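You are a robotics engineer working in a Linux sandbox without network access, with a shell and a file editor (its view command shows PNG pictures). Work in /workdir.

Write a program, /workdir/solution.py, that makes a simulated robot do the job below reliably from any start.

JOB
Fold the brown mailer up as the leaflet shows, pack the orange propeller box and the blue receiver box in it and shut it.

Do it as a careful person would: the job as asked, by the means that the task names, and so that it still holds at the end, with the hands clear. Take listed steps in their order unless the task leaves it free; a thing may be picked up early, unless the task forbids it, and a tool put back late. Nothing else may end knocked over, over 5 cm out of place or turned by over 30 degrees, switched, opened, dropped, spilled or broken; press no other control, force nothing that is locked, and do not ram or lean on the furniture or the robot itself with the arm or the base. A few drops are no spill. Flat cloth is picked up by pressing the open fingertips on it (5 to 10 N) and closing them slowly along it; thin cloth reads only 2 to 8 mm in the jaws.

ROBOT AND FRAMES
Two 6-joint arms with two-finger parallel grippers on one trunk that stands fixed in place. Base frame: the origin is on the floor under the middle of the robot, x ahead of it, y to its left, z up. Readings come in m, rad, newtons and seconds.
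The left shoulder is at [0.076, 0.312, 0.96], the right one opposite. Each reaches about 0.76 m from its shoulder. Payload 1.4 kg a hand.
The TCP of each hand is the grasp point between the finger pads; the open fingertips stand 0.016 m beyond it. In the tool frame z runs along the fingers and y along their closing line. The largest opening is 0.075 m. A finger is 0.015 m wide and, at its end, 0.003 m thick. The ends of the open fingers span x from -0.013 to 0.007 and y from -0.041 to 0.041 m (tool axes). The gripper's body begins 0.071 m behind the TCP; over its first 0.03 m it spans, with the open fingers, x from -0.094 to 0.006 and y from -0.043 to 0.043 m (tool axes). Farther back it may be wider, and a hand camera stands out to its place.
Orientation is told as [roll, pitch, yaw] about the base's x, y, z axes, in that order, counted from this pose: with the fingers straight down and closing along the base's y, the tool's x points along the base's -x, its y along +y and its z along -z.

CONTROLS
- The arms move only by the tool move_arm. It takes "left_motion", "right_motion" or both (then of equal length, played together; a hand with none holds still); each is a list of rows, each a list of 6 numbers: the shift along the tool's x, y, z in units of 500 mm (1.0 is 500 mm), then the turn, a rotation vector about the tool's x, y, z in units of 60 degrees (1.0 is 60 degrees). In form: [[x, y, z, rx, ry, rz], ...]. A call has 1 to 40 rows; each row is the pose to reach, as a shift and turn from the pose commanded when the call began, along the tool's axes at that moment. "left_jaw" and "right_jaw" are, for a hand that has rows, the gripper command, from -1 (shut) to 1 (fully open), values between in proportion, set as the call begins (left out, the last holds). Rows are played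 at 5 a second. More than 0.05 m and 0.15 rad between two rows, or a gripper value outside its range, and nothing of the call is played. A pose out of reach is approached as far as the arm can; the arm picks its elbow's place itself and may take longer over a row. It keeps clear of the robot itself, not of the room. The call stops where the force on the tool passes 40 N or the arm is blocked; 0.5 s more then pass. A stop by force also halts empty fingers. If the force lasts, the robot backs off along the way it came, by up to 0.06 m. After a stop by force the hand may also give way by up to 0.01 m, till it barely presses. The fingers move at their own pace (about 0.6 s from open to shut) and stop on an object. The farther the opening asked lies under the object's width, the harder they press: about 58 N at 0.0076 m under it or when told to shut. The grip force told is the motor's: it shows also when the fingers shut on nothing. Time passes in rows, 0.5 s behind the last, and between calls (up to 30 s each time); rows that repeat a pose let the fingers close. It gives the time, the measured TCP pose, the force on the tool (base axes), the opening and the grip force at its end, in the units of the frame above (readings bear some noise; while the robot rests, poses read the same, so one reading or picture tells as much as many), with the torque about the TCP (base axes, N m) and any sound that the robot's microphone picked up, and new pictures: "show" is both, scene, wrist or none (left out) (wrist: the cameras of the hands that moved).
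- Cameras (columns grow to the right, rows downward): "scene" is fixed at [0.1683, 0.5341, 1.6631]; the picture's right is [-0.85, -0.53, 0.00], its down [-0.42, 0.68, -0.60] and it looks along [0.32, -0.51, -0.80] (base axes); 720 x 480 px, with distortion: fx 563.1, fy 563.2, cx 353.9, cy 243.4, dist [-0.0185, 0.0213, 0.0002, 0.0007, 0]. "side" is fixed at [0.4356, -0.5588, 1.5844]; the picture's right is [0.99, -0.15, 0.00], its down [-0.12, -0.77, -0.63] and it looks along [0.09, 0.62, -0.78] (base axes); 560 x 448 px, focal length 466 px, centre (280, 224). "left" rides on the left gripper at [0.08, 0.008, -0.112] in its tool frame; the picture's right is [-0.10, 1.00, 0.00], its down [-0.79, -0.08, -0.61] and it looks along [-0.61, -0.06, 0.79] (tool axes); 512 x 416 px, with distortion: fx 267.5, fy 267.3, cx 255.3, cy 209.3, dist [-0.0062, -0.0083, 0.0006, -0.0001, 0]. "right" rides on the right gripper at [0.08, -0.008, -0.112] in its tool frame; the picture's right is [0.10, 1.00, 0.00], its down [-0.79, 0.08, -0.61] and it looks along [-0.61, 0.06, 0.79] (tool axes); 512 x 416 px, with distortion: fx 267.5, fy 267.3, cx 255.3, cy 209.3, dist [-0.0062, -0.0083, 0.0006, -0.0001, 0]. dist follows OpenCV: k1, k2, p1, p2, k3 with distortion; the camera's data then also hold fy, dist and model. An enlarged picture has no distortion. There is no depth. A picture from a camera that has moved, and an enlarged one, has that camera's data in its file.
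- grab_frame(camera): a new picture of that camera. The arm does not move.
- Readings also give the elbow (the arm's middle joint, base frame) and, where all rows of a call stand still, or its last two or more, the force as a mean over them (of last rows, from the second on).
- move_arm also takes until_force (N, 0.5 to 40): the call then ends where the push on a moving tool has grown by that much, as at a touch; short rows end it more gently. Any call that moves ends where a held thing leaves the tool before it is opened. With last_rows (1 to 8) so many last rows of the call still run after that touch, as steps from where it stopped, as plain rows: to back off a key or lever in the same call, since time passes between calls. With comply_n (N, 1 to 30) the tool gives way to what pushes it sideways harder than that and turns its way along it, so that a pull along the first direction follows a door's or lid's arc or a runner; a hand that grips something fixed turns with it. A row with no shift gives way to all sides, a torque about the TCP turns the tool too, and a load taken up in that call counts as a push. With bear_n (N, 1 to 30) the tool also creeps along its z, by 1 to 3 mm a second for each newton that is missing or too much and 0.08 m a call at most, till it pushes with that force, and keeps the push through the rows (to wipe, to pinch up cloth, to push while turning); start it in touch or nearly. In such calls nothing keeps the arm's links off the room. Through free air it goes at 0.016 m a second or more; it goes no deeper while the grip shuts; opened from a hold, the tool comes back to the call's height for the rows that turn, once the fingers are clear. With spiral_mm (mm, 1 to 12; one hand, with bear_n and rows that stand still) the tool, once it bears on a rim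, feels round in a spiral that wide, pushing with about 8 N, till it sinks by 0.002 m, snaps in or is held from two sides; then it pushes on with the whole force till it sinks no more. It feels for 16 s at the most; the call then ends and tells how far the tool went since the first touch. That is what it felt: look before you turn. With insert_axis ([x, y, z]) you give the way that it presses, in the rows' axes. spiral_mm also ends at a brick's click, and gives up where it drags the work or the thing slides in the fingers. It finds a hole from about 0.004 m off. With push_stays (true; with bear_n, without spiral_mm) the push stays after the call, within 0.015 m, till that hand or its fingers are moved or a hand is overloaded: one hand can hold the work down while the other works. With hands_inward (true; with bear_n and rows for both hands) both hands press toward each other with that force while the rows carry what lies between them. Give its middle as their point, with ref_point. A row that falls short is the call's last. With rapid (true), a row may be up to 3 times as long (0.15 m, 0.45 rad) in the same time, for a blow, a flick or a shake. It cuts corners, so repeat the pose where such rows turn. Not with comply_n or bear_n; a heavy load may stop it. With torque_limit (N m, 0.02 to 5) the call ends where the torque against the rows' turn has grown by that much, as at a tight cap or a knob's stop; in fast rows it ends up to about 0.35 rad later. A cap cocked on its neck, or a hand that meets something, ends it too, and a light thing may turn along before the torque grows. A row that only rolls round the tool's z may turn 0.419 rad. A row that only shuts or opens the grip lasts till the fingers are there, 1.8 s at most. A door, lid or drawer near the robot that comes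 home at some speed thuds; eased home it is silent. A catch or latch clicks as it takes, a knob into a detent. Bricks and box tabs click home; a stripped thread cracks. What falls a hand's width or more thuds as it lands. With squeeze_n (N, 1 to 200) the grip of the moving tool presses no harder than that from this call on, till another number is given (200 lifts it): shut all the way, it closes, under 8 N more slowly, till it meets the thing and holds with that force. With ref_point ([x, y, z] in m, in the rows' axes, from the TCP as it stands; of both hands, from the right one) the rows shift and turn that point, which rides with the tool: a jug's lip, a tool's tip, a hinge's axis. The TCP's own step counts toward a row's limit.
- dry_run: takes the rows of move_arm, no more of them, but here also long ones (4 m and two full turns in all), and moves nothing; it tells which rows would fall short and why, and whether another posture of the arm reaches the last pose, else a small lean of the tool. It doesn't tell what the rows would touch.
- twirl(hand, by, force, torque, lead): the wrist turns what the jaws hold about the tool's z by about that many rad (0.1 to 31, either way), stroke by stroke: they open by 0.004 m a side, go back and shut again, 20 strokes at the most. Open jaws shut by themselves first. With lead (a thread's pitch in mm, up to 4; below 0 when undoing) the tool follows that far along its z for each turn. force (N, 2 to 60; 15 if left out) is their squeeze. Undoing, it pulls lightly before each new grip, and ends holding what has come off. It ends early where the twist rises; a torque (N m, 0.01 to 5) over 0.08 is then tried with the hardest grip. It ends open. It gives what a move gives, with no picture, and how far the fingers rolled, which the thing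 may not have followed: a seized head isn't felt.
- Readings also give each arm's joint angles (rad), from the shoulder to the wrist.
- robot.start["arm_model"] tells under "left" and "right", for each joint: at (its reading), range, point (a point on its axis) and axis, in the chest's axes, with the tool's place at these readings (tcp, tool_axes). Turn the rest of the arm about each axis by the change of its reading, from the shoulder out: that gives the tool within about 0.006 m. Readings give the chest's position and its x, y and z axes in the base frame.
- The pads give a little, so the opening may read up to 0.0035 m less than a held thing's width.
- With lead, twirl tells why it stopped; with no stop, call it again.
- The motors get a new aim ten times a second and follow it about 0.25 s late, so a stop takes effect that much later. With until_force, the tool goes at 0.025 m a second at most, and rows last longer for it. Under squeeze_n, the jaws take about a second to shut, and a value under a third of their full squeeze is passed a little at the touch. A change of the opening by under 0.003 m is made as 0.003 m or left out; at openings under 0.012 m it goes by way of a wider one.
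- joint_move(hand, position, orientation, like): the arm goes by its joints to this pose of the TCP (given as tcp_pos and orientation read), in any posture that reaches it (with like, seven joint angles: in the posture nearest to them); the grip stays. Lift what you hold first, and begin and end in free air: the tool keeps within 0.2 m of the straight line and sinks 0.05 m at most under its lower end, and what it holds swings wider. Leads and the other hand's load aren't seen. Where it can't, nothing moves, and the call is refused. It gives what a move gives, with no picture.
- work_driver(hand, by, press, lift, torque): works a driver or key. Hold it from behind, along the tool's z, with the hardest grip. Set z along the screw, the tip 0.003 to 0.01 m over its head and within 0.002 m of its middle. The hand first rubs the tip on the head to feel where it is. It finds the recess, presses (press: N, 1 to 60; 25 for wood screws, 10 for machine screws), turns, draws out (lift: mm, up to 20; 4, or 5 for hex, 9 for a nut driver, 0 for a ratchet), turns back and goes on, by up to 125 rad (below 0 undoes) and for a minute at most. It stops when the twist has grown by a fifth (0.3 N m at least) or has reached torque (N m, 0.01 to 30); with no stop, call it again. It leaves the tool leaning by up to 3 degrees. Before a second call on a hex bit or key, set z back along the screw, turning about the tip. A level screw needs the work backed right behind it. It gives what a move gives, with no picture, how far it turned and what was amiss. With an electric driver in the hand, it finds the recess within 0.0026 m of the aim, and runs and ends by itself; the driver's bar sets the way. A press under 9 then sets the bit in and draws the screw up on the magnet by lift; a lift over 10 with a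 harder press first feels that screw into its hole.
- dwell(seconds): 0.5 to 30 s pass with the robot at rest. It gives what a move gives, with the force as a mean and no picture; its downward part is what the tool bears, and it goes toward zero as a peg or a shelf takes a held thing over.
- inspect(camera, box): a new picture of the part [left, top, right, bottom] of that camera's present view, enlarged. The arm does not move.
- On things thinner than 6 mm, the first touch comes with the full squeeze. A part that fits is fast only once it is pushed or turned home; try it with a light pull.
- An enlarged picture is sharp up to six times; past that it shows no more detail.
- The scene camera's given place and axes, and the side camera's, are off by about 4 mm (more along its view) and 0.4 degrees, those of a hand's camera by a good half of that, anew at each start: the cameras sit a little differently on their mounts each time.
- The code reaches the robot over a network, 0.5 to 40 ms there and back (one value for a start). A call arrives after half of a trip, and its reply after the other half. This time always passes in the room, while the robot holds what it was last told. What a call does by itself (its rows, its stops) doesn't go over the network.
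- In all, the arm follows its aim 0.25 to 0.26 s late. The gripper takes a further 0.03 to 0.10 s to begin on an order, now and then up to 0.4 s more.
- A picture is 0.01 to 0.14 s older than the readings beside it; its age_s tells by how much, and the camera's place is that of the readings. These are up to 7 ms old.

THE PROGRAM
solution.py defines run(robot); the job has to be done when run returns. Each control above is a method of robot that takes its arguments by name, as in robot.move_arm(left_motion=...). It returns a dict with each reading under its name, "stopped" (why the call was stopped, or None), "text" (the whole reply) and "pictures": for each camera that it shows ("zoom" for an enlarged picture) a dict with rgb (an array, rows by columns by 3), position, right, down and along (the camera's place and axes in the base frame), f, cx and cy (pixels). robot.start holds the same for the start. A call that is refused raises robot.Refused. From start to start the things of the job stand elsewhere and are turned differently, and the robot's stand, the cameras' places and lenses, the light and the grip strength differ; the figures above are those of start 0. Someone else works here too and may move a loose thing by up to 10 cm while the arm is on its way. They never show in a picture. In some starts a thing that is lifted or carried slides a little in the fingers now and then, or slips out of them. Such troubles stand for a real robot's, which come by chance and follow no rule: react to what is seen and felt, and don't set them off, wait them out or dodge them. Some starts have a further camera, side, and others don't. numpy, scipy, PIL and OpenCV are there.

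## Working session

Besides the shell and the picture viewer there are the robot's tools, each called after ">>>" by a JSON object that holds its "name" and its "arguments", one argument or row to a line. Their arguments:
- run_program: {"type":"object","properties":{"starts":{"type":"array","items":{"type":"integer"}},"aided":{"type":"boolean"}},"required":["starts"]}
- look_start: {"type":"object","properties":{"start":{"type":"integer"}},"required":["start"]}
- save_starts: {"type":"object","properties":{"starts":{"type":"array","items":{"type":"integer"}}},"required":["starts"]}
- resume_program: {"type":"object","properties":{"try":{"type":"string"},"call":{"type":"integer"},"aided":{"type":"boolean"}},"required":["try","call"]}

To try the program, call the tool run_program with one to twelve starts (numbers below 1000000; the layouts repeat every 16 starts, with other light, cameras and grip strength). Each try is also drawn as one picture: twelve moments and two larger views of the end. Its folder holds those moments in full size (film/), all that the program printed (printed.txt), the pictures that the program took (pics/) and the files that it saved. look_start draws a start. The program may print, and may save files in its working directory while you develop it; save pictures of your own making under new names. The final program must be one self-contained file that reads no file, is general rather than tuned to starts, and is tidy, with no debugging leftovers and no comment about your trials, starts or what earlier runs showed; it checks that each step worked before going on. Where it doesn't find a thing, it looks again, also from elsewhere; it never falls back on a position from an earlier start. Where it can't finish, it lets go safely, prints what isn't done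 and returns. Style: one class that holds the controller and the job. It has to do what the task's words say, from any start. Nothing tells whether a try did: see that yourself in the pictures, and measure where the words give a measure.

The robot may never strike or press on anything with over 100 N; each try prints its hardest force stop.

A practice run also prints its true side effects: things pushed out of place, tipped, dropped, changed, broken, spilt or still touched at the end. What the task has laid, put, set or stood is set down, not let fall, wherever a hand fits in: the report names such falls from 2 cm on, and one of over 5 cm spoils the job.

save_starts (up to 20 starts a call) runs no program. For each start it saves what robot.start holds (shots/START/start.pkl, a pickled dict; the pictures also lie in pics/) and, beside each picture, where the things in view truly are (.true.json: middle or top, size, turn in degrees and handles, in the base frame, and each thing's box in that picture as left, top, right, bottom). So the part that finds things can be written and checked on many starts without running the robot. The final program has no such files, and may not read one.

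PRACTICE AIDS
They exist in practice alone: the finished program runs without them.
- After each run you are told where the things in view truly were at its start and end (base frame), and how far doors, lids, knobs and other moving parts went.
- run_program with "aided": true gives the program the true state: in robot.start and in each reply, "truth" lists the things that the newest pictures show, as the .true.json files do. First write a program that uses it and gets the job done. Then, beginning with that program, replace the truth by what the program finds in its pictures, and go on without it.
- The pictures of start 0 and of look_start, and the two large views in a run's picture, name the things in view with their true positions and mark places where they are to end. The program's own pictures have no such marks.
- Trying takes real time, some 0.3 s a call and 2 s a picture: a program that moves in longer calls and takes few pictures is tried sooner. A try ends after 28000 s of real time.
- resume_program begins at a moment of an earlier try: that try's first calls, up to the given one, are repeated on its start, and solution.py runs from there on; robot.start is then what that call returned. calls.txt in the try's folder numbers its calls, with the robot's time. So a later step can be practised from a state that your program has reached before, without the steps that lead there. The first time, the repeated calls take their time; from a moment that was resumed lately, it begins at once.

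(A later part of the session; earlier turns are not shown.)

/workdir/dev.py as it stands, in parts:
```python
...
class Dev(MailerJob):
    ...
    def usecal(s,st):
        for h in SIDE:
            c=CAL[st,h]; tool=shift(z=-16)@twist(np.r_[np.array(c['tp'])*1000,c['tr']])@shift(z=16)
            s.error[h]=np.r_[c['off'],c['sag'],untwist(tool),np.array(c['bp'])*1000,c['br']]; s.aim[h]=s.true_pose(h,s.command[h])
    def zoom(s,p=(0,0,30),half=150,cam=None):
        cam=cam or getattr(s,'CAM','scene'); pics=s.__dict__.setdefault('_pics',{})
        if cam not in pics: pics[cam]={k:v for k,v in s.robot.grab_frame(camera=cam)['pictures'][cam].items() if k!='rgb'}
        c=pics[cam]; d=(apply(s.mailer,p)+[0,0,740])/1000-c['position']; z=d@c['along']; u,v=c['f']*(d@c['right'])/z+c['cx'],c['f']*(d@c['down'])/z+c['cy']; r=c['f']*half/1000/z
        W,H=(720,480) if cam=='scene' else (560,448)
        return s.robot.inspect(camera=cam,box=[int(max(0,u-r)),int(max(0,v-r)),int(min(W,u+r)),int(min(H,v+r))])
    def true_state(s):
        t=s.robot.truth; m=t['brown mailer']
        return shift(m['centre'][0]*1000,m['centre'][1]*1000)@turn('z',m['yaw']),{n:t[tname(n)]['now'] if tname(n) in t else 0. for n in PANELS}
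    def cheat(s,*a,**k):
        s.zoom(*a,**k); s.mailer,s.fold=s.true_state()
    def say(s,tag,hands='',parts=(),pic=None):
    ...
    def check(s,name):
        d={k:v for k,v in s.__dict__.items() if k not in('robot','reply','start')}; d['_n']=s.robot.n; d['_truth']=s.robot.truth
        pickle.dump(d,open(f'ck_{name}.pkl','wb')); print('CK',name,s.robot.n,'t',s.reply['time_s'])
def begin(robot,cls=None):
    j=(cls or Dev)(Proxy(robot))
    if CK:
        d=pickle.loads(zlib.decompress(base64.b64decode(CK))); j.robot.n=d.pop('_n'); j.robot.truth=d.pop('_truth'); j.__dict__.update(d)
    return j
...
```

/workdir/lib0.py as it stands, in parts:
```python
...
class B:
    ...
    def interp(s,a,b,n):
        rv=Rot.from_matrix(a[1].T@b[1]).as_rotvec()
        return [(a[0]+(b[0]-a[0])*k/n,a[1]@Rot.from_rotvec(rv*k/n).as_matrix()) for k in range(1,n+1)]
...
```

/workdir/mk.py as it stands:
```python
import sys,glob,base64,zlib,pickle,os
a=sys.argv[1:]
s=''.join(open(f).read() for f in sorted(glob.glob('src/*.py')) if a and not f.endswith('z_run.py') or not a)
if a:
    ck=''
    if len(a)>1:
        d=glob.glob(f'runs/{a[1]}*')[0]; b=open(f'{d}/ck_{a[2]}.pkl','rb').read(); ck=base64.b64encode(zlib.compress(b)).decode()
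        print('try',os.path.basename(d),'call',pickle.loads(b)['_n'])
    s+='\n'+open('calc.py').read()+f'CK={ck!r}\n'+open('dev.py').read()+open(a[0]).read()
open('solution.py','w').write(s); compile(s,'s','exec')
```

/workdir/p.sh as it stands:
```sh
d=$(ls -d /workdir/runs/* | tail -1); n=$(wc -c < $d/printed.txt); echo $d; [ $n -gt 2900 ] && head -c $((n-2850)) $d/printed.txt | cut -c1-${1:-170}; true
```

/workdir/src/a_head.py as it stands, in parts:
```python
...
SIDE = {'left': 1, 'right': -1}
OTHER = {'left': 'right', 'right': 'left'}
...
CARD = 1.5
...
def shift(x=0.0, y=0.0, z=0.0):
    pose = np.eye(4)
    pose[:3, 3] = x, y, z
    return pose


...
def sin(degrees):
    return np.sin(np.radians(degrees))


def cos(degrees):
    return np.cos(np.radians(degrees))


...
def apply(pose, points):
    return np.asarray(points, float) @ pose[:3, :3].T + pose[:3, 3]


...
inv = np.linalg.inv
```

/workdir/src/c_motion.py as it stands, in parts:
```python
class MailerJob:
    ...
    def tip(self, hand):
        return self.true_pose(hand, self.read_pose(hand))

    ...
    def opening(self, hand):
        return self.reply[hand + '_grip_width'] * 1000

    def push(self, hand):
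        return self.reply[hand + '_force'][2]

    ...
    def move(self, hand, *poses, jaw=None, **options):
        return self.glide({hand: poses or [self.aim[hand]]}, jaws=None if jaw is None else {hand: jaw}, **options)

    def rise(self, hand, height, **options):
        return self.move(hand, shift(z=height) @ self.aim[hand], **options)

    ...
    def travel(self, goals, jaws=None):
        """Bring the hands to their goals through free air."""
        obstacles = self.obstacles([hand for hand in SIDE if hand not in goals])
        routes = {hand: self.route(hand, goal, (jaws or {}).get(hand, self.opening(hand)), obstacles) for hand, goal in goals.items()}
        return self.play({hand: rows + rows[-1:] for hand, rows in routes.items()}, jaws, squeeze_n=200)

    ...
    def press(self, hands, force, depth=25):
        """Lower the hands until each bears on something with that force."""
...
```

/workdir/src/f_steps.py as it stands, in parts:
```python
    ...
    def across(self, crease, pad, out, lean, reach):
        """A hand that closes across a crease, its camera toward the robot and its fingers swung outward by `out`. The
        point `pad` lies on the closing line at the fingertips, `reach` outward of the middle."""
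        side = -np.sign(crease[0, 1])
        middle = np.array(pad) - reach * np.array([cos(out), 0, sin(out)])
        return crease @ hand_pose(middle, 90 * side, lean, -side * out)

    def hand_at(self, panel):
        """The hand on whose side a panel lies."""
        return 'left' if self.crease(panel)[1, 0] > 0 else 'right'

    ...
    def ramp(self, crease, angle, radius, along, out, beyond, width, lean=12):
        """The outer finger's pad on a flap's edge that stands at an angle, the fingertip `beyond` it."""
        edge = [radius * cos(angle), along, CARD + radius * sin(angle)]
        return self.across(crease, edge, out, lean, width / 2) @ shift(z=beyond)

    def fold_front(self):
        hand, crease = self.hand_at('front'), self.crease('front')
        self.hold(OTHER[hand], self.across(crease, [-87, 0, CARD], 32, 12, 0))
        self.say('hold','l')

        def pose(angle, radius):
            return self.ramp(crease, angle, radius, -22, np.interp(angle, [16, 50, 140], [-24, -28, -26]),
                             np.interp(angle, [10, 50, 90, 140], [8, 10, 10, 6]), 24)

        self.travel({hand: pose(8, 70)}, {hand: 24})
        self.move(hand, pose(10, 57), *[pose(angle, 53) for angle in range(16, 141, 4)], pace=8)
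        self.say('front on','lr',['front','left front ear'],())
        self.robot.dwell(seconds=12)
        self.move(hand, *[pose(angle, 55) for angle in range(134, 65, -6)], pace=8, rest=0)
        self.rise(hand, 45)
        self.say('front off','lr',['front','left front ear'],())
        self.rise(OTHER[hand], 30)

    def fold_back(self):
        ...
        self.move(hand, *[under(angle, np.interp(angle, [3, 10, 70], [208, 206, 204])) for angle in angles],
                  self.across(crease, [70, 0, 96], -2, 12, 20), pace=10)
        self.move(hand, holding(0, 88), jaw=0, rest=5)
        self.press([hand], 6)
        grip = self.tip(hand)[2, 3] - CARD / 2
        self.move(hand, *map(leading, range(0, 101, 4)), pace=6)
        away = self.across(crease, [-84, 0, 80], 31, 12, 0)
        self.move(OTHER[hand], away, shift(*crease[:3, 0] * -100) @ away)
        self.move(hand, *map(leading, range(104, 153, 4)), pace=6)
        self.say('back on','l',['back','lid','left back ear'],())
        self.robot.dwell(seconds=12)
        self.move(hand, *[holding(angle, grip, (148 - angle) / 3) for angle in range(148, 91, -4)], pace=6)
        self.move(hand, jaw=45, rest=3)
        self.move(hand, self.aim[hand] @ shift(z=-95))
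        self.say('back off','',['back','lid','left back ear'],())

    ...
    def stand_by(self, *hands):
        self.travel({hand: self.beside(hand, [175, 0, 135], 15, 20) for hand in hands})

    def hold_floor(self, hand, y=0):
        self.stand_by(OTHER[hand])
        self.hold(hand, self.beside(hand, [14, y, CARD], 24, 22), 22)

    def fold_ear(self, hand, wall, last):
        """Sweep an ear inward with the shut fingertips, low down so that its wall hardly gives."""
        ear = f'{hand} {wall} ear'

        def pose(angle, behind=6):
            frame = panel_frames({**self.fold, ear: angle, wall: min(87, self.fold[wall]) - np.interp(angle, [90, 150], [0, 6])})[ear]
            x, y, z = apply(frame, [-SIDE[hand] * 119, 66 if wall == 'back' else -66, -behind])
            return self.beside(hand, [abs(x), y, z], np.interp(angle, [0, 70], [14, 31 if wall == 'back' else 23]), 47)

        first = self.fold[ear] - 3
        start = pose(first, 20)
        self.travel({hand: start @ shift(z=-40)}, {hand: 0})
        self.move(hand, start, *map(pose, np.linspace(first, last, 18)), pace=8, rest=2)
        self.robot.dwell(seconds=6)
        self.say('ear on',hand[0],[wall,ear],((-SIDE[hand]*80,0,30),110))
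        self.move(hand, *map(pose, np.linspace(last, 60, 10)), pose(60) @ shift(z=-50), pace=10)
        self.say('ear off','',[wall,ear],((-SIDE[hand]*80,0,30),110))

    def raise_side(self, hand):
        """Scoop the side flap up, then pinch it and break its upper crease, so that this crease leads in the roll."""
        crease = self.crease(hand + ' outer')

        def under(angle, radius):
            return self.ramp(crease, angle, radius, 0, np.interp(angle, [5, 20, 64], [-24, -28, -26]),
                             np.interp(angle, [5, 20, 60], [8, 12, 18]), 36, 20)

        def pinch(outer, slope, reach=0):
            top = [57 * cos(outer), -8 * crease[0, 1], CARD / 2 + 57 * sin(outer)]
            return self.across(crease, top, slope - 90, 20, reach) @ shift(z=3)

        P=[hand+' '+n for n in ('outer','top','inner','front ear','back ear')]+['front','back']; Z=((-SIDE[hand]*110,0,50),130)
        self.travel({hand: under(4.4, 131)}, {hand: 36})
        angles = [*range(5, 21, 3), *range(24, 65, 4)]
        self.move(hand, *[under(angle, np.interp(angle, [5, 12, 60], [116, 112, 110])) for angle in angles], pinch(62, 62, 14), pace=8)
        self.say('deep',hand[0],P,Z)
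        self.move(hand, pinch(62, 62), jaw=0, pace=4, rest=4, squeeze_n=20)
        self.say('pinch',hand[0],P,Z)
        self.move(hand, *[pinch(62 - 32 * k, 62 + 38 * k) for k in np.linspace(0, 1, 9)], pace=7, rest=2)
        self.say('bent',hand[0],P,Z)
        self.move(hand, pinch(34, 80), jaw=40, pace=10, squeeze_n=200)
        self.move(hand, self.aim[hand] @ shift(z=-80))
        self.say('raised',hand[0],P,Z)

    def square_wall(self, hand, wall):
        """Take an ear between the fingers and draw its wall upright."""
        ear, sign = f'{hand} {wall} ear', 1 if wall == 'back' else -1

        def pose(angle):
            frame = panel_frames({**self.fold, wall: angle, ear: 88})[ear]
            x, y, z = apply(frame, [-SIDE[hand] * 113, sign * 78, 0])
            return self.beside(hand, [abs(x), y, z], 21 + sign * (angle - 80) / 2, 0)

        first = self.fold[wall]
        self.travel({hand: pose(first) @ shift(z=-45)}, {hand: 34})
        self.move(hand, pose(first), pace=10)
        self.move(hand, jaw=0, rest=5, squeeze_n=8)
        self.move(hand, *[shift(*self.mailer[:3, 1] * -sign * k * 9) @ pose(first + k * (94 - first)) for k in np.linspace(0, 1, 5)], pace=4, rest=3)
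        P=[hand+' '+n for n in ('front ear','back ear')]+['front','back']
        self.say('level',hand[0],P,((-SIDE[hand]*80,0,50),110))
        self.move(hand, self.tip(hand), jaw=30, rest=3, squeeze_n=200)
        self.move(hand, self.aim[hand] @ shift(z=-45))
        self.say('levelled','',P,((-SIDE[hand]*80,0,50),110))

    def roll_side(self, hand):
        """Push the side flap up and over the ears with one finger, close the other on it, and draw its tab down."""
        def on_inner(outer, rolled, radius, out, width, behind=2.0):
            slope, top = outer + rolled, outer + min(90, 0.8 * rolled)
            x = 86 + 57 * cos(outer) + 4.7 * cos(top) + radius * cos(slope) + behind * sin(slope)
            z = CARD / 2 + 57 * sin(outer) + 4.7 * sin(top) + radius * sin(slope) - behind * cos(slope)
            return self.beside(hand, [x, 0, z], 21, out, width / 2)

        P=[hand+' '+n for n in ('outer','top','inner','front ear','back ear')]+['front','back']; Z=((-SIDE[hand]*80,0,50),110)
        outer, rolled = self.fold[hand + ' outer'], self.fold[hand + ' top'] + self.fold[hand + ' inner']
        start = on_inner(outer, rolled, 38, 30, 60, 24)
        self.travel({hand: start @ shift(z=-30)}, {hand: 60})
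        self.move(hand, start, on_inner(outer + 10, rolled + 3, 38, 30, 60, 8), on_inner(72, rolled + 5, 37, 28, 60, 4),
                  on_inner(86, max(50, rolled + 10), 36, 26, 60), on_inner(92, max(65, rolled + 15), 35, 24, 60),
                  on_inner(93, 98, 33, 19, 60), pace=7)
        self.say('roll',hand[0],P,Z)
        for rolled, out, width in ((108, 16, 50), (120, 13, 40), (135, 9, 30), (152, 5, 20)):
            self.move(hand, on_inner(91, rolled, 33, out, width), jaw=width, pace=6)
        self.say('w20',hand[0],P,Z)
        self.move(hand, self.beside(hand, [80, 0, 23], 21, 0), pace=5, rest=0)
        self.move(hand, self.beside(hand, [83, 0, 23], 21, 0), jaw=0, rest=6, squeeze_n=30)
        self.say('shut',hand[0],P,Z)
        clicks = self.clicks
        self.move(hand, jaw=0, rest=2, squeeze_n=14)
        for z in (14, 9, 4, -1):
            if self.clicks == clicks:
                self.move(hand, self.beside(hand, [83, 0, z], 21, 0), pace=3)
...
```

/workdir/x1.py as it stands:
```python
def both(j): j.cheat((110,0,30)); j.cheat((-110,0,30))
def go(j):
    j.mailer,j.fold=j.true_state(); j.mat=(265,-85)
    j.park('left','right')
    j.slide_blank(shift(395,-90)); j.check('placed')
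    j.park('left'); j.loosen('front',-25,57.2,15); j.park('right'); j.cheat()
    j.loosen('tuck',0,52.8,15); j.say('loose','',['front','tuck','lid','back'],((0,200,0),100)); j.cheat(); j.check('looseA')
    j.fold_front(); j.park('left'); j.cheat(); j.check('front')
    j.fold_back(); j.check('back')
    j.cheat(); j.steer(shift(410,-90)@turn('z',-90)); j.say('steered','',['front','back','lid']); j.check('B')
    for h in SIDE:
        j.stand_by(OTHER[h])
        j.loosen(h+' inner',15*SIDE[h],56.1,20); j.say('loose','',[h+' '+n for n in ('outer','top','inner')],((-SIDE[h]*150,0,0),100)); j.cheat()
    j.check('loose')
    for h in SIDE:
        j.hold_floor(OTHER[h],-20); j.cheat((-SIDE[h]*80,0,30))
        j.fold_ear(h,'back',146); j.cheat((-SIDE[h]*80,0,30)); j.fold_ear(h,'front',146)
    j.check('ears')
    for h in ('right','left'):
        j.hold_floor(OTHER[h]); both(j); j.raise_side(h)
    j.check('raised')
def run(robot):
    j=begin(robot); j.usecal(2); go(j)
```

>>> {"name": "resume_program", "arguments": {
  "try": "044_start2",
  "call": 61,
  "aided": true
}}

```text
start 2: the program ran to its end; ended at 445 s after 187 calls; force stops 0; side effects: spares mailer is still touched; picture: runs/053_start2/film.png
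truly, at the start (base frame, m): brown mailer middle [0.392, -0.06, 0.741], turned -84.0 degrees; orange propeller box middle [0.579, 0.179, 0.748], turned 143.0 degrees; brown mailer inside top [0.396, -0.06, 0.742], turned -84.0 degrees; blue receiver box middle [0.53, -0.328, 0.748], turned -76.0 degrees; arm middle [0.406, 0.555, 0.763], turned -140.0 degrees; gold thumb nut middle [0.459, 0.546, 0.768], turned -90.0 degrees; top deck middle [0.459, 0.6, 0.766], turned -90.0 degrees; carbon bottom plate middle [0.459, 0.6, 0.754], turned -90.0 degrees; scrap tray middle [0.469, 0.345, 0.755], turned -90.0 degrees; arm middle [0.512, 0.555, 0.763], turned -40.0 degrees; arm middle [0.406, 0.645, 0.763], turned 140.0 degrees; gold thumb nut middle [0.459, 0.654, 0.768], turned -90.0 degrees; quadcopter motor middle [0.334, -0.57, 0.754], turned 30.0 degrees; quadcopter motor middle [0.334, -0.635, 0.754], turned -50.0 degrees; yellow flight battery middle [0.409, -0.565, 0.75], turned -78.0 degrees; arm middle [0.512, 0.645, 0.763], turned 40.0 degrees
truly, at the end (base frame, m): brown mailer middle [0.435, -0.114, 0.741], turned -91.0 degrees; orange propeller box middle [0.579, 0.179, 0.748], turned 143.0 degrees; brown mailer inside top [0.439, -0.114, 0.742], turned -91.0 degrees; blue receiver box middle [0.53, -0.328, 0.748], turned -76.0 degrees; brown mailer front wall middle [0.378, -0.113, 0.768], turned to 77.1 degrees (shut 90.0, open 0.0); brown mailer back wall middle [0.496, -0.115, 0.768], turned to 69.6 degrees (shut 90.0, open 0.0); brown mailer left inner wall middle [0.437, 0.034, 0.781], turned to 74.2 degrees (shut 90.0, open 0.0); brown mailer right back ear middle [0.474, -0.198, 0.774], turned to 88.9 degrees (shut 90.0, open 0.0); brown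 mailer right front ear middle [0.397, -0.205, 0.772], turned to 69.8 degrees (shut 90.0, open 0.0); brown mailer left front ear middle [0.4, -0.026, 0.772], turned to 78.0 degrees (shut 90.0, open 0.0); brown mailer right outer wall middle [0.434, -0.228, 0.746], turned to 9.1 degrees (shut 90.0, open 0.0); brown mailer left back ear middle [0.476, -0.028, 0.774], turned to 83.3 degrees (shut 90.0, open 0.0); brown mailer left wall top middle [0.436, 0.03, 0.752], turned to 1.3 degrees (shut 90.0, open 0.0); brown mailer left outer wall middle [0.436, 0.0, 0.746], turned to 10.9 degrees (shut 90.0, open 0.0); brown mailer lid middle [0.537, -0.115, 0.834], turned to -17.7 degrees (shut 90.0, open 0.0); brown mailer right wall top middle [0.434, -0.257, 0.752], turned to 67.5 degrees (shut 90.0, open 0.0)
truly, parts that move: brown mailer right inner wall turns from 90 (shut) to 0 (open) degrees: -0 at the start, -0.6 to 25.3 on the way, 12.4 at the end; brown mailer right front ear turns from 90 (shut) to 0 (open) degrees: -0 at the start, -36.7 to 145.1 on the way, 69.8 at the end; brown mailer right wall top turns from 90 (shut) to 0 (open) degrees: -0 at the start, -0.1 to 123.6 on the way, 67.5 at the end; brown mailer right outer wall turns from 90 (shut) to 0 (open) degrees: -0 at the start, -0.2 to 10.9 on the way, 9.1 at the end; brown mailer left inner wall turns from 90 (shut) to 0 (open) degrees: -0 at the start, -1.1 to 138.7 on the way, 74.2 at the end; brown mailer right back ear turns from 90 (shut) to 0 (open) degrees: 0 at the start, -15.8 to 151.3 on the way, 88.9 at the end; brown mailer left wall top turns from 90 (shut) to 0 (open) degrees: -0 at the start, -3.1 to 12.1 on the way, 1.3 at the end; brown mailer left back ear turns from 90 (shut) to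 0 (open) degrees: 0 at the start, -15.8 to 142.3 on the way, 83.3 at the end
70 hold l [ 1.6 30.   0.8] e [ 1.6 -6.  11. ] F [-1.  5. 13.] w 0.0
73 front on l [ 1.7 29.5  0.9] e [ 1.7 -6.5 11.1] F [-1.  5. 13.] w 0.0 r [-21.8  -7.9  33.2] e [ -1.1 -10.9  -2.4] F [-1. -7.  7.] w 24.3 [150.0, -26.8] [ 1. -6.] 0 0
77 front off l [ 1.9 28.9  1.1] e [ 1.9 -7.1 11.3] F [-1.  5. 12.] w 0.0 r [-20.9 -57.   93. ] e [-1.  -0.5 -1.4] F [-1.  0. -0.] w 24.3 [90.7, -18.2] [ 1. -7.] 0 0
CK front 80 t 154.8
WARN 100 ['left'] {'gap': 999.0, 'shelf': 113.57, 'slack': 0.01}
101 back on l [ -0.2   3.4 113.6] e [-0.2  5.8  7.7] F [1. 1. 9.] w 1.1 [145.7, -54.5, -7.1] [1. 1.] 0 0
106 back off [84.1, -20.3, -3.7] [ 0. -2.] 0 0
CK back 106 t 213.5
115 steered [89.4, 82.1, -19.9] [0. 0.] 0 0
CK B 115 t 232.9
138 loose [0.1, -1.4, 10.2] [-1.  0.] -1 0
158 loose [-0.0, 1.3, 4.3] [2. 0.] 1 0
CK loose 159 t 290.1
170 ear on l [-57.9  30.1  22.4] e [-0.7 -0.7  0.7] F [-1. -1.  0.] w 0.0 [69.9, 142.3] [-1.  1.] 0 0
172 ear off [69.9, 83.7] [-1.  1.] 0 0
177 ear on l [-59.2 -28.5  19. ] e [-2.   0.2 -0.3] F [-0.  1. -1.] w 0.0 [85.6, 146.2] [-1.  1.] 0 0
179 ear off [84.3, 86.1] [-1.  1.] 0 0
196 ear on r [57.1 32.8 25.1] e [-0.2 -2.1  0.2] F [ 1. -1.  1.] w 0.0 [67.2, 151.3] [1. 1.] 0 0
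198 ear off [67.2, 89.2] [2. 1.] 0 0
203 ear on r [ 58.9 -29.6  19.2] e [ 1.7  0.3 -1.5] F [ 2.  1. -1.] w 0.0 [78.7, 145.1] [-1.  2.] 0 0
205 ear off [78.6, 85.3] [-1.  2.] 0 0
CK ears 205 t 387.4
223 deep r [101.2  -4.6  56.2] e [2.1 2.4 1. ] F [1. 1. 1.] w 36.1 [10.9, 99.7, 24.8, 85.2, 89.1, 78.6, 68.8] [1. 1.] 0 0
225 pinch r [113.2  -5.8  49.4] e [1.7 1.2 0.8] F [ 1. -3.  4.] w 8.4 [-0.1, 109.2, 18.2, 85.2, 89.1, 78.6, 68.8] [1. 1.] 0 0
227 bent r [110.6  -3.   33.8] e [-25.3   4.    7.3] F [-6. -5. 27.] w 5.7 [-0.1, 123.6, 25.3, 86.9, 88.9, 78.9, 69.0] [10.  4.] 0 0
230 raised r [145.  -35.5 104. ] e [-0.9 -1.2  0.1] F [-0.  1. -0.] w 39.5 [9.3, 67.7, 12.4, 69.8, 88.9, 77.0, 69.0] [10.  4.] 0 0
241 deep l [-100.5   -3.5   58.4] e [-1.4  3.4  3.2] F [-1.  1.  1.] w 36.1 [14.2, 11.0, 111.0, 69.3, 83.3, 77.0, 69.6] [-1.  1.] 0 0
243 pinch l [-111.5   -5.8   50. ] e [-0.   1.2  1.4] F [0. 2. 0.] w 0.0 [4.5, 8.9, 120.9, 69.3, 83.3, 77.0, 69.6] [-1.  1.] 0 0
245 bent l [-138.8   -7.8   28.6] e [-3.  -0.8  2.1] F [-2. -1.  1.] w 0.0 [0.2, 5.5, 114.5, 69.3, 83.3, 77.0, 69.6] [-1.  1.] 0 0
248 raised l [-149.1  -34.7  103.2] e [-3.3 -0.4 -0.7] F [ 0.  1. -1.] w 39.9 [10.9, 1.3, 74.2, 78.0, 83.3, 77.1, 69.6] [-1.  1.] 0 0
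CK raised 248 t 444.9
```

```bash
cd /workdir; cat > x3.py <<'E'
def loosen(self, panel, along, length, lean, variant):
        hand, crease, width = self.hand_at(panel), self.crease(panel), 75
        P=[hand+' '+n for n in ('outer','top','inner')]; Z=((-SIDE[hand]*170,0,0),70)
        def log(t):
            self.zoom(*Z); f=self.true_state()[1]; T=inv(crease)@self.tip(hand); w=self.opening(hand); s=np.sign(T[0,1])
            print(t,'in',apply(T,[0,-s*w/2,0])[[0,2]],'out',apply(T,[0,s*w/2,0])[[0,2]],'w',round(w,1),'F',round(self.push(hand)),round(self.reply[hand+'_finger_force'],1),[f[n] for n in P])
        self.travel({hand: self.across(crease, [length + 4.5, along, 8], -1.2, lean, width / 2)}, {hand: width})
        self.press([hand], 15); log('down')
        self.move(hand, jaw=0, rest=7, squeeze_n=10); log('shut')
        self.move(hand, jaw=0, rest=1, squeeze_n=variant)
        self.press([hand], 22); log('press')
        width, depth = self.opening(hand), self.aim[hand][2, 3] + 1.5
        inner = (inv(crease) @ self.tip(hand))[0, 3] - width / 2
        for out in np.arange(3, 40, 3):
            if self.opening(hand) < length - 4:
                break
            self.move(hand, self.across(crease, [inner, along, depth], out, lean, -width / 2), pace=6, rest=0)
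            depth -= np.clip((22 - self.push(hand)) / 6, -1, 1.5)
            if out%6==0 or out>24: log(out)
        self.move(hand, shift(z=2) @ self.tip(hand), jaw=75, rest=4, squeeze_n=200)
        self.rise(hand, 40, rest=0); log('off')
def go(j):
    for h,v in (('left',2.5),('right',4)):
        j.stand_by(OTHER[h]); j.cheat()
        loosen(j,h+' inner',15*SIDE[h],56.1,20,v)
def run(robot): go(begin(robot))
E
python mk.py x3.py 053 B
```

```text
try 053_start2 call 115
```

>>> {"name": "resume_program", "arguments": {
  "try": "053_start2",
  "call": 115,
  "aided": true
}}

```text
start 2: the program ran to its end; ended at 290 s after 57 calls; force stops 0; side effects: none; picture: runs/054_start2/film.png
truly, at the start (base frame, m): brown mailer middle [0.392, -0.06, 0.741], turned -84.0 degrees; orange propeller box middle [0.579, 0.179, 0.748], turned 143.0 degrees; brown mailer inside top [0.396, -0.06, 0.742], turned -84.0 degrees; blue receiver box middle [0.53, -0.328, 0.748], turned -76.0 degrees; arm middle [0.406, 0.555, 0.763], turned -140.0 degrees; gold thumb nut middle [0.459, 0.546, 0.768], turned -90.0 degrees; top deck middle [0.459, 0.6, 0.766], turned -90.0 degrees; carbon bottom plate middle [0.459, 0.6, 0.754], turned -90.0 degrees; scrap tray middle [0.469, 0.345, 0.755], turned -90.0 degrees; arm middle [0.512, 0.555, 0.763], turned -40.0 degrees; arm middle [0.406, 0.645, 0.763], turned 140.0 degrees; gold thumb nut middle [0.459, 0.654, 0.768], turned -90.0 degrees; quadcopter motor middle [0.334, -0.57, 0.754], turned 30.0 degrees; quadcopter motor middle [0.334, -0.635, 0.754], turned -50.0 degrees; yellow flight battery middle [0.409, -0.565, 0.75], turned -78.0 degrees; arm middle [0.512, 0.645, 0.763], turned 40.0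 degrees
truly, at the end (base frame, m): brown mailer middle [0.408, -0.098, 0.741], turned -90.0 degrees; orange propeller box middle [0.579, 0.179, 0.748], turned 143.0 degrees; brown mailer inside top [0.412, -0.098, 0.742], turned -90.0 degrees; blue receiver box middle [0.53, -0.328, 0.748], turned -76.0 degrees; brown mailer right wall top middle [0.409, -0.243, 0.741], turned to 1.2 degrees (shut 90.0, open 0.0); brown mailer right inner wall middle [0.409, -0.273, 0.741], turned to -0.9 degrees (shut 90.0, open 0.0); brown mailer right front ear middle [0.35, -0.202, 0.768], turned to -18.1 degrees (shut 90.0, open 0.0); brown mailer right outer wall middle [0.409, -0.212, 0.741], turned to 0.0 degrees (shut 90.0, open 0.0); brown mailer right back ear middle [0.465, -0.203, 0.767], turned to -3.6 degrees (shut 90.0, open 0.0); brown mailer right lid wing middle [0.493, -0.196, 0.842], turned to 0.2 degrees (shut 90.0, open 0.0); brown mailer left lid wing middle [0.492, 0.001, 0.842], turned to 0.2 degrees (shut 90.0, open 0.0); brown mailer left inner wall middle [0.407, 0.078, 0.742], turned to 1.3 degrees (shut 90.0, open 0.0); brown mailer left wall top middle [0.407, 0.048, 0.741], turned to 1.1 degrees (shut 90.0, open 0.0); brown mailer left front ear middle [0.349, 0.007, 0.768], turned to -18.1 degrees (shut 90.0, open 0.0); brown mailer left back ear middle [0.464, 0.008, 0.767], turned to -3.6 degrees (shut 90.0, open 0.0); brown mailer front wall middle [0.357, -0.098, 0.769], turned to 89.3 degrees (shut 90.0, open 0.0)
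truly, parts that move: brown mailer tuck flap turns from 90 (shut) to 0 (open) degrees: 9.3 at the start, 2.1 to 16.3 on the way, 8.7 at the end; brown mailer lid turns from 90 (shut) to 0 (open) degrees: 0.1 at the start, -57.2 to 90.6 on the way, -19.9 at the end; brown mailer left lid wing turns from 90 (shut) to 0 (open) degrees: 0.2 at the start, 0.2 to 0.2 on the way, 0.2 at the end; brown mailer right lid wing turns from 90 (shut) to 0 (open) degrees: 0.2 at the start, 0.2 to 0.2 on the way, 0.2 at the end; brown mailer back wall turns from 90 (shut) to 0 (open) degrees: -0.1 at the start, -0.1 to 148.2 on the way, 82.1 at the end; brown mailer left back ear turns from 90 (shut) to 0 (open) degrees: 0.2 at the start, -15.8 to 0.2 on the way, -3.6 at the end; brown mailer right back ear turns from 90 (shut) to 0 (open) degrees: 0.2 at the start, -15.8 to 0.2 on the way, -3.6 at the end; brown mailer left front ear turns from 90 (shut) to 0 (open) degrees: 0.1 at the start, -36.7 to 0.1 on the way, -18.1 at the end
down in [-12.8   3.4] out [62.1  2.2] w 74.9 F 16 0.1 [-0.0, 0.0, -0.0]
shut in [-9.3  3. ] out [59.1  2.1] w 68.4 F 16 8.7 [-0.1, 1.0, -0.8]
press in [-3.4  2.2] out [58.5  1.8] w 61.9 F 23 6.0 [-0.2, 1.9, -1.3]
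6 in [-3.   2.9] out [58.6  9.1] w 61.9 F 17 5.4 [-0.1, 3.9, 3.6]
12 in [-2.5  3.7] out [57.7 16.4] w 61.6 F 17 4.7 [-0.2, 6.9, 7.4]
18 in [-1.6  3.6] out [56.8 23.1] w 61.6 F 20 4.0 [-0.2, 10.5, 11.3]
24 in [-1.8  4.1] out [54.  29.4] w 61.2 F 19 2.0 [-0.2, 13.9, 14.4]
27 in [2.3 4.9] out [46.5 28. ] w 49.8 F 15 0.1 [-0.1, 0.9, 1.2]
off in [-6.9 40.1] out [59.3 75.1] w 74.9 F 0 0.1 [0.0, 1.2, 1.2]
down in [-14.3   6.2] out [60.2  4.6] w 74.5 F 17 0.1 [-0.0, 0.3, 0.0]
shut in [-10.7   6.2] out [57.6  4.8] w 68.4 F 14 6.9 [-0.1, 0.8, -0.8]
press in [-10.8   5.4] out [57.5  4. ] w 68.4 F 23 6.7 [-0.1, 0.8, -0.8]
6 in [-11.2   5.9] out [56.9 12.7] w 68.4 F 22 5.9 [-0.1, 4.2, 4.1]
12 in [-11.5   6.3] out [55.1 19.9] w 68.0 F 19 4.6 [-0.1, 7.5, 8.1]
18 in [-8.1  6.4] out [53.5 27.1] w 65.0 F 20 7.6 [-0.1, 10.7, 12.6]
24 in [0.2 8.5] out [37.4 25. ] w 40.7 F 7 0.1 [-0.0, 1.2, -0.9]
off in [-14.3  42.9] out [53.3 74.2] w 74.5 F -1 0.2 [0.0, 1.2, -0.9]
```

```bash
cd /workdir; python - <<'E'
s=open('src/f_steps.py').read()
a=s.index("    def raise_side(self"); b=s.index("    def square_wall(self")
s=s[:a]+'''    def raise_side(self, hand):
        """Scoop the side flap up, then pinch it and break its upper crease, so that this crease leads in the roll."""
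        crease = self.crease(hand + ' outer')

        def under(angle, radius, beyond):
            return self.ramp(crease, angle, radius, 0, np.interp(angle, [5, 40, 70], [-30, -34, -30]), beyond, 36, 20)

        def pinch(outer, slope, reach=0):
            top = [57 * cos(outer), -8 * crease[0, 1], CARD / 2 + 57 * sin(outer)]
            return self.across(crease, top, slope - 90, 20, reach) @ shift(z=3)

        P=[hand+' '+n for n in ('outer','top','inner','front ear','back ear')]+['front','back']; Z=((-SIDE[hand]*110,0,50),130)
        self.travel({hand: under(4, 131, 8)}, {hand: 36})
        self.move(hand, under(4, 117, 8), under(7, 115, 15), pace=5)
        self.say('under',hand[0],P[:3],Z)
        self.move(hand, *[under(angle, 116, 15) for angle in range(10, 41, 5)], pace=8)
        self.say('40',hand[0],P[:3],Z)
        self.move(hand, *[under(angle, 116, 15) for angle in range(45, 71, 5)], pace=8)
        self.say('70',hand[0],P[:3],Z)
        self.move(hand, pinch(62, 62, 16), pace=8)
        self.say('deep',hand[0],P[:3],Z)
        self.move(hand, pinch(62, 62), jaw=0, pace=4, rest=4, squeeze_n=20)
        self.say('pinch',hand[0],P[:3],Z)
        self.move(hand, *[pinch(62 - 36 * k, 62 + 40 * k) for k in np.linspace(0, 1, 9)], pace=7, rest=2)
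        self.say('bent',hand[0],P[:3],Z)
        self.move(hand, pinch(30, 80), jaw=40, pace=10, squeeze_n=200)
        self.move(hand, self.aim[hand] @ shift(z=-80))
        self.say('raised',hand[0],P,Z)

'''+s[b:]
open('src/f_steps.py','w').write(s)
E
cat > x3.py <<'E'
def both(j): j.cheat((110,0,30)); j.cheat((-110,0,30))
def go(j):
    for h in ('right','left'):
        j.hold_floor(OTHER[h]); both(j); j.raise_side(h)
    j.check('raised')
    both(j); print(j.roll_side('left')); j.check('rolled')
def run(robot): go(begin(robot))
E
python mk.py x3.py 053 ears
```

```text
try 053_start2 call 205
```

>>> {"name": "resume_program", "arguments": {
  "try": "053_start2",
  "call": 205,
  "aided": true
}}

```text
start 2: the program ran to its end; ended at 485 s after 83 calls; force stops 0; side effects: spares mailer left inner is still touched; picture: runs/055_start2/film.png
truly, at the start (base frame, m): brown mailer middle [0.392, -0.06, 0.741], turned -84.0 degrees; orange propeller box middle [0.579, 0.179, 0.748], turned 143.0 degrees; brown mailer inside top [0.396, -0.06, 0.742], turned -84.0 degrees; blue receiver box middle [0.53, -0.328, 0.748], turned -76.0 degrees; arm middle [0.406, 0.555, 0.763], turned -140.0 degrees; gold thumb nut middle [0.459, 0.546, 0.768], turned -90.0 degrees; top deck middle [0.459, 0.6, 0.766], turned -90.0 degrees; carbon bottom plate middle [0.459, 0.6, 0.754], turned -90.0 degrees; scrap tray middle [0.469, 0.345, 0.755], turned -90.0 degrees; arm middle [0.512, 0.555, 0.763], turned -40.0 degrees; arm middle [0.406, 0.645, 0.763], turned 140.0 degrees; gold thumb nut middle [0.459, 0.654, 0.768], turned -90.0 degrees; quadcopter motor middle [0.334, -0.57, 0.754], turned 30.0 degrees; quadcopter motor middle [0.334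, -0.635, 0.754], turned -50.0 degrees; yellow flight battery middle [0.409, -0.565, 0.75], turned -78.0 degrees; arm middle [0.512, 0.645, 0.763], turned 40.0 degrees
truly, at the end (base frame, m): brown mailer middle [0.436, -0.101, 0.741], turned -89.0 degrees; orange propeller box middle [0.579, 0.179, 0.748], turned 143.0 degrees; brown mailer inside top [0.44, -0.101, 0.742], turned -89.0 degrees; blue receiver box middle [0.53, -0.328, 0.748], turned -76.0 degrees; brown mailer left inner wall middle [0.435, -0.011, 0.804], turned to 73.3 degrees (shut 90.0, open 0.0); brown mailer left wall top middle [0.434, 0.015, 0.792], turned to 28.4 degrees (shut 90.0, open 0.0); brown mailer front wall middle [0.38, -0.102, 0.769], turned to 79.1 degrees (shut 90.0, open 0.0); brown mailer back wall middle [0.498, -0.1, 0.768], turned to 68.2 degrees (shut 90.0, open 0.0); brown mailer left front ear middle [0.4, -0.017, 0.772], turned to 86.1 degrees (shut 90.0, open 0.0); brown mailer left outer wall middle [0.434, 0.0, 0.765], turned to 57.8 degrees (shut 90.0, open 0.0); brown mailer left back ear middle [0.475, -0.015, 0.774], turned to 83.7 degrees (shut 90.0, open 0.0); brown mailer right front ear middle [0.403, -0.187, 0.772], turned to 84.7 degrees (shut 90.0, open 0.0); brown mailer right back ear middle [0.478, -0.184, 0.774], turned to 88.6 degrees (shut 90.0, open 0.0); brown mailer right outer wall middle [0.438, -0.212, 0.755], turned to 28.1 degrees (shut 90.0, open 0.0); brown mailer left lid wing middle [0.539, -0.001, 0.833], turned to 0.2 degrees (shut 90.0, open 0.0); brown mailer right wall top middle [0.438, -0.238, 0.77], turned to 39.2 degrees (shut 90.0, open 0.0)
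truly, parts that move: brown mailer front wall turns from 90 (shut) to 0 (open) degrees: 89.4 at the start, 76.7 to 89.4 on the way, 79.1 at the end; brown mailer left front ear turns from 90 (shut) to 0 (open) degrees: -18.1 at the start, -18.1 to 146.2 on the way, 86.1 at the end; brown mailer back wall turns from 90 (shut) to 0 (open) degrees: 82.1 at the start, 67.2 to 82.1 on the way, 68.2 at the end; brown mailer lid turns from 90 (shut) to 0 (open) degrees: -19.9 at the start, -19.9 to -18 on the way, -18 at the end; brown mailer left outer wall turns from 90 (shut) to 0 (open) degrees: 0.2 at the start, -1 to 95.8 on the way, 57.8 at the end; brown mailer left lid wing turns from 90 (shut) to 0 (open) degrees: 0.2 at the start, 0.2 to 0.2 on the way, 0.2 at the end; brown mailer left back ear turns from 90 (shut) to 0 (open) degrees: -3.7 at the start, -3.7 to 142.3 on the way, 83.7 at the end; brown mailer left wall top turns from 90 (shut) to 0 (open) degrees: -0 at the start, -3.1 to 81.1 on the way, 28.4 at the end
.8 106.7] e [ 1.  -0.3 -0.6] F [ 1.  2. -1.] w 36.1 [63.2, 11.0, 14.3] [1. 1.] 0 0
229 deep r [99.1 -6.  55.9] e [ 1.8  1.  -0.2] F [2. 0. 1.] w 36.1 [61.5, 5.0, 8.0] [1. 1.] 0 0
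231 pinch r [112.9  -6.6  47.9] e [ 1.5  0.3 -0.7] F [ 1. -1. -0.] w 1.5 [63.3, -0.8, 1.1] [2. 1.] 0 0
233 bent r [141.9  -6.1  23.7] e [4.  0.8 0.8] F [1. 3. 2.] w 1.5 [16.2, 81.1, 6.7] [2. 2.] 0 0
236 raised r [148.8 -34.3  98.7] e [ 0.9  0.1 -1.8] F [-0.  1. -1.] w 39.5 [25.8, 40.2, 8.5, 85.1, 89.0, 78.6, 68.5] [2. 2.] 0 0
248 under l [-184.5    2.4   11.7] e [-7.  -2.7 -0.7] F [-3. -2.  4.] w 36.1 [0.0, -0.1, 12.8] [-1.  1.] 0 0
250 40 l [-155.4    4.7   73. ] e [-3.3 -0.4 -1.4] F [-2. -2.  0.] w 36.1 [22.1, 8.4, 26.9] [-1.  1.] 0 0
252 70 l [-105.3    4.1  108.6] e [-2.3 -1.1  1.3] F [-1. -2.  0.] w 36.1 [58.1, 7.9, 25.5] [-1.  1.] 0 0
254 deep l [-100.9   -7.3   57.4] e [-3.6 -0.3  1.3] F [-1.  1.  1.] w 36.1 [60.6, 1.2, 14.8] [-1.  1.] 0 0
256 pinch l [-113.4   -8.8   47.9] e [-1.9 -1.8 -0.7] F [-0.  1.  0.] w 1.5 [62.5, -1.7, 1.7] [-1.  1.] 0 0
258 bent l [-140.4   -6.5   27.1] e [-2.6  0.5  4.1] F [-3. -2.  3.] w 5.7 [25.5, 81.1, 1.2] [-4.  3.] 0 0
261 raised l [-148.2  -34.5  101.2] e [-0.3 -0.2  0.7] F [ 1.  1. -0.] w 39.9 [24.9, 40.7, 12.5, 85.1, 83.3, 78.6, 68.7] [-4.  3.] 0 0
CK raised 261 t 456.6
266 roll l [-69.    0.3  49.2] e [5.  0.3 4.9] F [-0. -0.  2.] w 60.0 [82.8, 65.4, 34.0, 87.6, 101.0, 78.6, 68.6] [-1.  1.] 0 0
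271 w20 l [-72.6  -0.3  41.1] e [ 1.  -0.3 12.8] F [-7. -5. 20.] w 27.7 [93.5, 1.1, 121.4, 104.2, 101.1, 77.0, 69.5] [-1.  1.] 0 0
STOP 272 stopped in row 2 (left hand): the held thing left the tool; the commanded pose is now the measured one
275 shut l [-84.4   1.2  30.4] e [-1.4  1.2  7.4] F [-2. -1. 16.] w 8.7 [90.3, 46.3, 126.6, 89.9, 89.8, 77.1, 69.2] [-1.  1.] 0 0
278 z14 l [-85.3   1.2  27. ] e [-2.3  1.2 13. ] F [-4. -4. 25.] w 8.7 [89.9, 52.7, 121.2] [-1.  1.] -1 0
280 z9 l [-85.5   2.6  20.3] e [-2.5  2.6 11.3] F [-4. -4. 21.] w 8.4 [90.1, 54.0, 121.8] [-1.  1.] -1 0
282 z4 l [-85.3   3.3  14.5] e [-2.3  3.3 10.5] F [-3. -3. 19.] w 8.0 [90.1, 54.9, 121.9] [-1.  1.] -1 0
284 z-1 l [-85.5   4.1   8. ] e [-2.5  4.1  9. ] F [-2. -2. 16.] w 7.6 [90.1, 54.2, 123.4] [-1.  1.] -1 0
STOP 286 stopped in row 4 (left hand): the held thing left the tool; the commanded pose is now the measured one
288 off l [-86.4   3.2  78.9] e [-0.9 -1.  -1.1] F [-1. -1. -0.] w 29.6 [57.8, 28.4, 73.3, 86.1, 83.7, 79.1, 68.2] [-4.  2.] 1 0
False
CK rolled 288 t 484.5
```

```bash
cd /workdir; python - <<'E'
s=open('src/f_steps.py').read()
s=s.replace("""        self.say('under',hand[0],P[:3],Z)
        self.move(hand, *[under(angle, 116, 15) for angle in range(10, 41, 5)], pace=8)
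        self.say('40',hand[0],P[:3],Z)
        self.move(hand, *[under(angle, 116, 15) for angle in range(45, 71, 5)], pace=8)
        self.say('70',hand[0],P[:3],Z)
        self.move(hand, pinch(62, 62, 16), pace=8)
        self.say('deep',hand[0],P[:3],Z)
        self.move(hand, pinch(62, 62), jaw=0, pace=4, rest=4, squeeze_n=20)
        self.say('pinch',hand[0],P[:3],Z)
        self.move(hand, *[pinch(62 - 36 * k, 62 + 40 * k) for k in np.linspace(0, 1, 9)], pace=7, rest=2)
        self.say('bent',hand[0],P[:3],Z)
        self.move(hand, pinch(30, 80), jaw=40, pace=10, squeeze_n=200)
""","""        self.move(hand, *[under(angle, 116, 15) for angle in range(10, 71, 5)], pinch(62, 62, 16), pace=8)
        self.move(hand, pinch(62, 62), jaw=0, pace=4, rest=4, squeeze_n=20)
        self.move(hand, *[pinch(angle, angle) for angle in range(70, 95, 8)], pace=7, rest=4)
        self.say('up',hand[0],P,Z)
        self.move(hand, *[pinch(94 - 62 * k, 94 + 10 * k) for k in np.linspace(0, 1, 9)], pace=7, rest=2)
        self.say('bent',hand[0],P[:3],Z)
        self.move(hand, pinch(42, 86), jaw=40, pace=10, squeeze_n=200)
""")
s=s.replace("""                  on_inner(93, 98, 33, 19, 60), pace=7)
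        self.say('roll',hand[0],P,Z)
        for rolled, out, width in ((108, 16, 50), (120, 13, 40), (135, 9, 30), (152, 5, 20)):
            self.move(hand, on_inner(91, rolled, 33, out, width), jaw=width, pace=6)
""","""                  on_inner(92, 80, 34, 22, 60), pace=7)
        self.say('roll',hand[0],P,Z)
        for rolled, out, width in ((84, 21, 45), (104, 17, 41), (122, 13, 35), (138, 9, 28), (152, 5, 20)):
            self.move(hand, on_inner(91, rolled, 33, out, width), jaw=width, pace=6, rest=0)
            if width==41: self.say('w41',hand[0],P,Z)
""")
s=s.replace("for angle in range(16, 141, 4)], pace=8)","for angle in range(18, 143, 4)], pace=8)").replace("range(104, 153, 4)","range(104, 165, 4)")
s=s.replace("        self.say('hold','l')\n","").replace("        self.say('ear on',hand[0],[wall,ear],((-SIDE[hand]*80,0,30),110))\n","").replace("        self.say('level',hand[0],P,((-SIDE[hand]*80,0,50),110))\n","")
open('src/f_steps.py','w').write(s)
s=open('x1.py').read()
s=s.replace("    j.check('raised')\n","""    j.check('raised')
    both(j); j.square_wall('left','front'); both(j); j.square_wall('left','back'); j.check('level')
    both(j); print(j.roll_side('left')); j.check('rolled')
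    j.rise('right',40); j.hold_floor('left'); both(j); print(j.roll_side('right')); j.check('box')
""").replace("shift(395,-90)","shift(395,-70)")
open('x1.py','w').write(s)
a=s.index("    j.mailer,j.fold=j.true"); b=s.index("    j.fold_front()")
open('/workdir/x3.py','w').write((s[:a]+s[b:]).replace("j.usecal(2); ",""))
E
python mk.py x1.py
```

```text
(no output)
```

>>> {"name": "run_program", "arguments": {
  "starts": [2],
  "aided": true
}}

```text
start 2: the program crashed; ended at 250 s after 145 calls; force stops 0; side effects: none; picture: runs/056_start2/film.png
truly, at the start (base frame, m): brown mailer middle [0.392, -0.06, 0.741], turned -84.0 degrees; orange propeller box middle [0.579, 0.179, 0.748], turned 143.0 degrees; brown mailer inside top [0.396, -0.06, 0.742], turned -84.0 degrees; blue receiver box middle [0.53, -0.328, 0.748], turned -76.0 degrees; arm middle [0.406, 0.555, 0.763], turned -140.0 degrees; gold thumb nut middle [0.459, 0.546, 0.768], turned -90.0 degrees; top deck middle [0.459, 0.6, 0.766], turned -90.0 degrees; carbon bottom plate middle [0.459, 0.6, 0.754], turned -90.0 degrees; scrap tray middle [0.469, 0.345, 0.755], turned -90.0 degrees; arm middle [0.512, 0.555, 0.763], turned -40.0 degrees; arm middle [0.406, 0.645, 0.763], turned 140.0 degrees; gold thumb nut middle [0.459, 0.654, 0.768], turned -90.0 degrees; quadcopter motor middle [0.334, -0.57, 0.754], turned 30.0 degrees; quadcopter motor middle [0.334, -0.635, 0.754], turned -50.0 degrees; yellow flight battery middle [0.409, -0.565, 0.75], turned -78.0 degrees; arm middle [0.512, 0.645, 0.763], turned 40.0 degrees
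truly, at the end (base frame, m): brown mailer middle [0.379, -0.093, 0.741], turned -6.0 degrees; orange propeller box middle [0.579, 0.179, 0.748], turned 143.0 degrees; brown mailer inside top [0.38, -0.089, 0.742], turned -6.0 degrees; blue receiver box middle [0.53, -0.328, 0.748], turned -76.0 degrees; brown mailer tuck flap middle [0.393, 0.047, 0.899], turned to 10.0 degrees (shut 90.0, open 0.0); brown mailer left front ear middle [0.269, -0.148, 0.766], turned to -22.7 degrees (shut 90.0, open 0.0); brown mailer front wall middle [0.374, -0.15, 0.769], turned to 75.9 degrees (shut 90.0, open 0.0); brown mailer lid middle [0.39, 0.014, 0.831], turned to 4.6 degrees (shut 90.0, open 0.0); brown mailer right lid wing middle [0.488, 0.005, 0.832], turned to 0.1 degrees (shut 90.0, open 0.0); brown mailer left outer wall middle [0.265, -0.082, 0.741], turned to -0.0 degrees (shut 90.0, open 0.0); brown mailer left wall top middle [0.235, -0.079, 0.741], turned to -0.0 degrees (shut 90.0, open 0.0); brown mailer left lid wing middle [0.292, 0.025, 0.832], turned to 0.2 degrees (shut 90.0, open 0.0); brown mailer right front ear middle [0.476, -0.168, 0.766], turned to -22.6 degrees (shut 90.0, open 0.0); brown mailer left inner wall middle [0.205, -0.076, 0.741], turned to -0.0 degrees (shut 90.0, open 0.0); brown mailer left back ear middle [0.281, -0.017, 0.763], turned to 0.2 degrees (shut 90.0, open 0.0); brown mailer back wall middle [0.386, -0.026, 0.765], turned to 56.1 degrees (shut 90.0, open 0.0)
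truly, parts that move: brown mailer right inner wall turns from 90 (shut) to 0 (open) degrees: -0 at the start, -0 to 0.2 on the way, 0.1 at the end; brown mailer right front ear turns from 90 (shut) to 0 (open) degrees: -0 at the start, -47.8 to 0.1 on the way, -22.6 at the end; brown mailer right wall top turns from 90 (shut) to 0 (open) degrees: -0 at the start, -0.1 to -0 on the way, -0.1 at the end; brown mailer right outer wall turns from 90 (shut) to 0 (open) degrees: -0 at the start, -0 to 0.3 on the way, 0.1 at the end; brown mailer left inner wall turns from 90 (shut) to 0 (open) degrees: -0 at the start, -0 to -0 on the way, -0 at the end; brown mailer right back ear turns from 90 (shut) to 0 (open) degrees: 0 at the start, 0 to 0.1 on the way, 0.1 at the end; brown mailer left wall top turns from 90 (shut) to 0 (open) degrees: -0 at the start, -0 to -0 on the way, -0 at the end; brown mailer left back ear turns from 90 (shut) to 0 (open) degrees: 0 at the start, 0 to 0.2 on the way, 0.2 at the end
CK placed 14 t 33.4
55 loose [10.5, 11.3, 0.0, -0.0] [ 0. -1.] 0 0
CK looseA 56 t 93.9
68 front on l [ 1.9 30.2  1.3] e [ 1.9 -5.8 10.8] F [-1.  6. 11.] w 0.0 r [-20.9  -7.3  31.4] e [ -0.1 -11.4  -2.7] F [ 0. -7.  9.] w 24.3 [152.0, -29.3] [ 2. -6.] 0 0
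72 front off l [ 2.  29.9  1.4] e [ 2.  -6.1 10.9] F [ 0.  4. 11.] w 0.0 r [-20.3 -56.8  93.2] e [-0.4 -0.3 -1.2] F [ 1. -0. -1.] w 23.9 [92.2, -25.1] [ 2. -6.] 0 0
CK front 75 t 139.2
103 back on l [ -0.5  35.6 130.2] e [-0.5 42.3 41.2] F [-3.  4.  0.] w 1.1 [108.8, -16.4, 0.2] [1. 6.] 0 0
108 back off [59.2, 6.1, 0.2] [ 2. 18.] 1 0
CK back 108 t 199.0
Traceback (most recent call last):
  File "solution.py", line 788, in run
    j=begin(robot); j.usecal(2); go(j)
                                 ~~^^^
  File "solution.py", line 772, in go
    j.cheat(); j.steer(shift(410,-90)@turn('z',-90)); j.say('steered','',['front','back','lid']); j.check('B')
               ~~~~~~~^^^^^^^^^^^^^^^^^^^^^^^^^^^^^^
  File "solution.py", line 547, in steer
    raise Unfinished('the mailer would not turn into place')
<run_path>.Unfinished: the mailer would not turn into place
```

```bash
cd /workdir; sh p.sh
```

```text
/workdir/runs/056_start2
```

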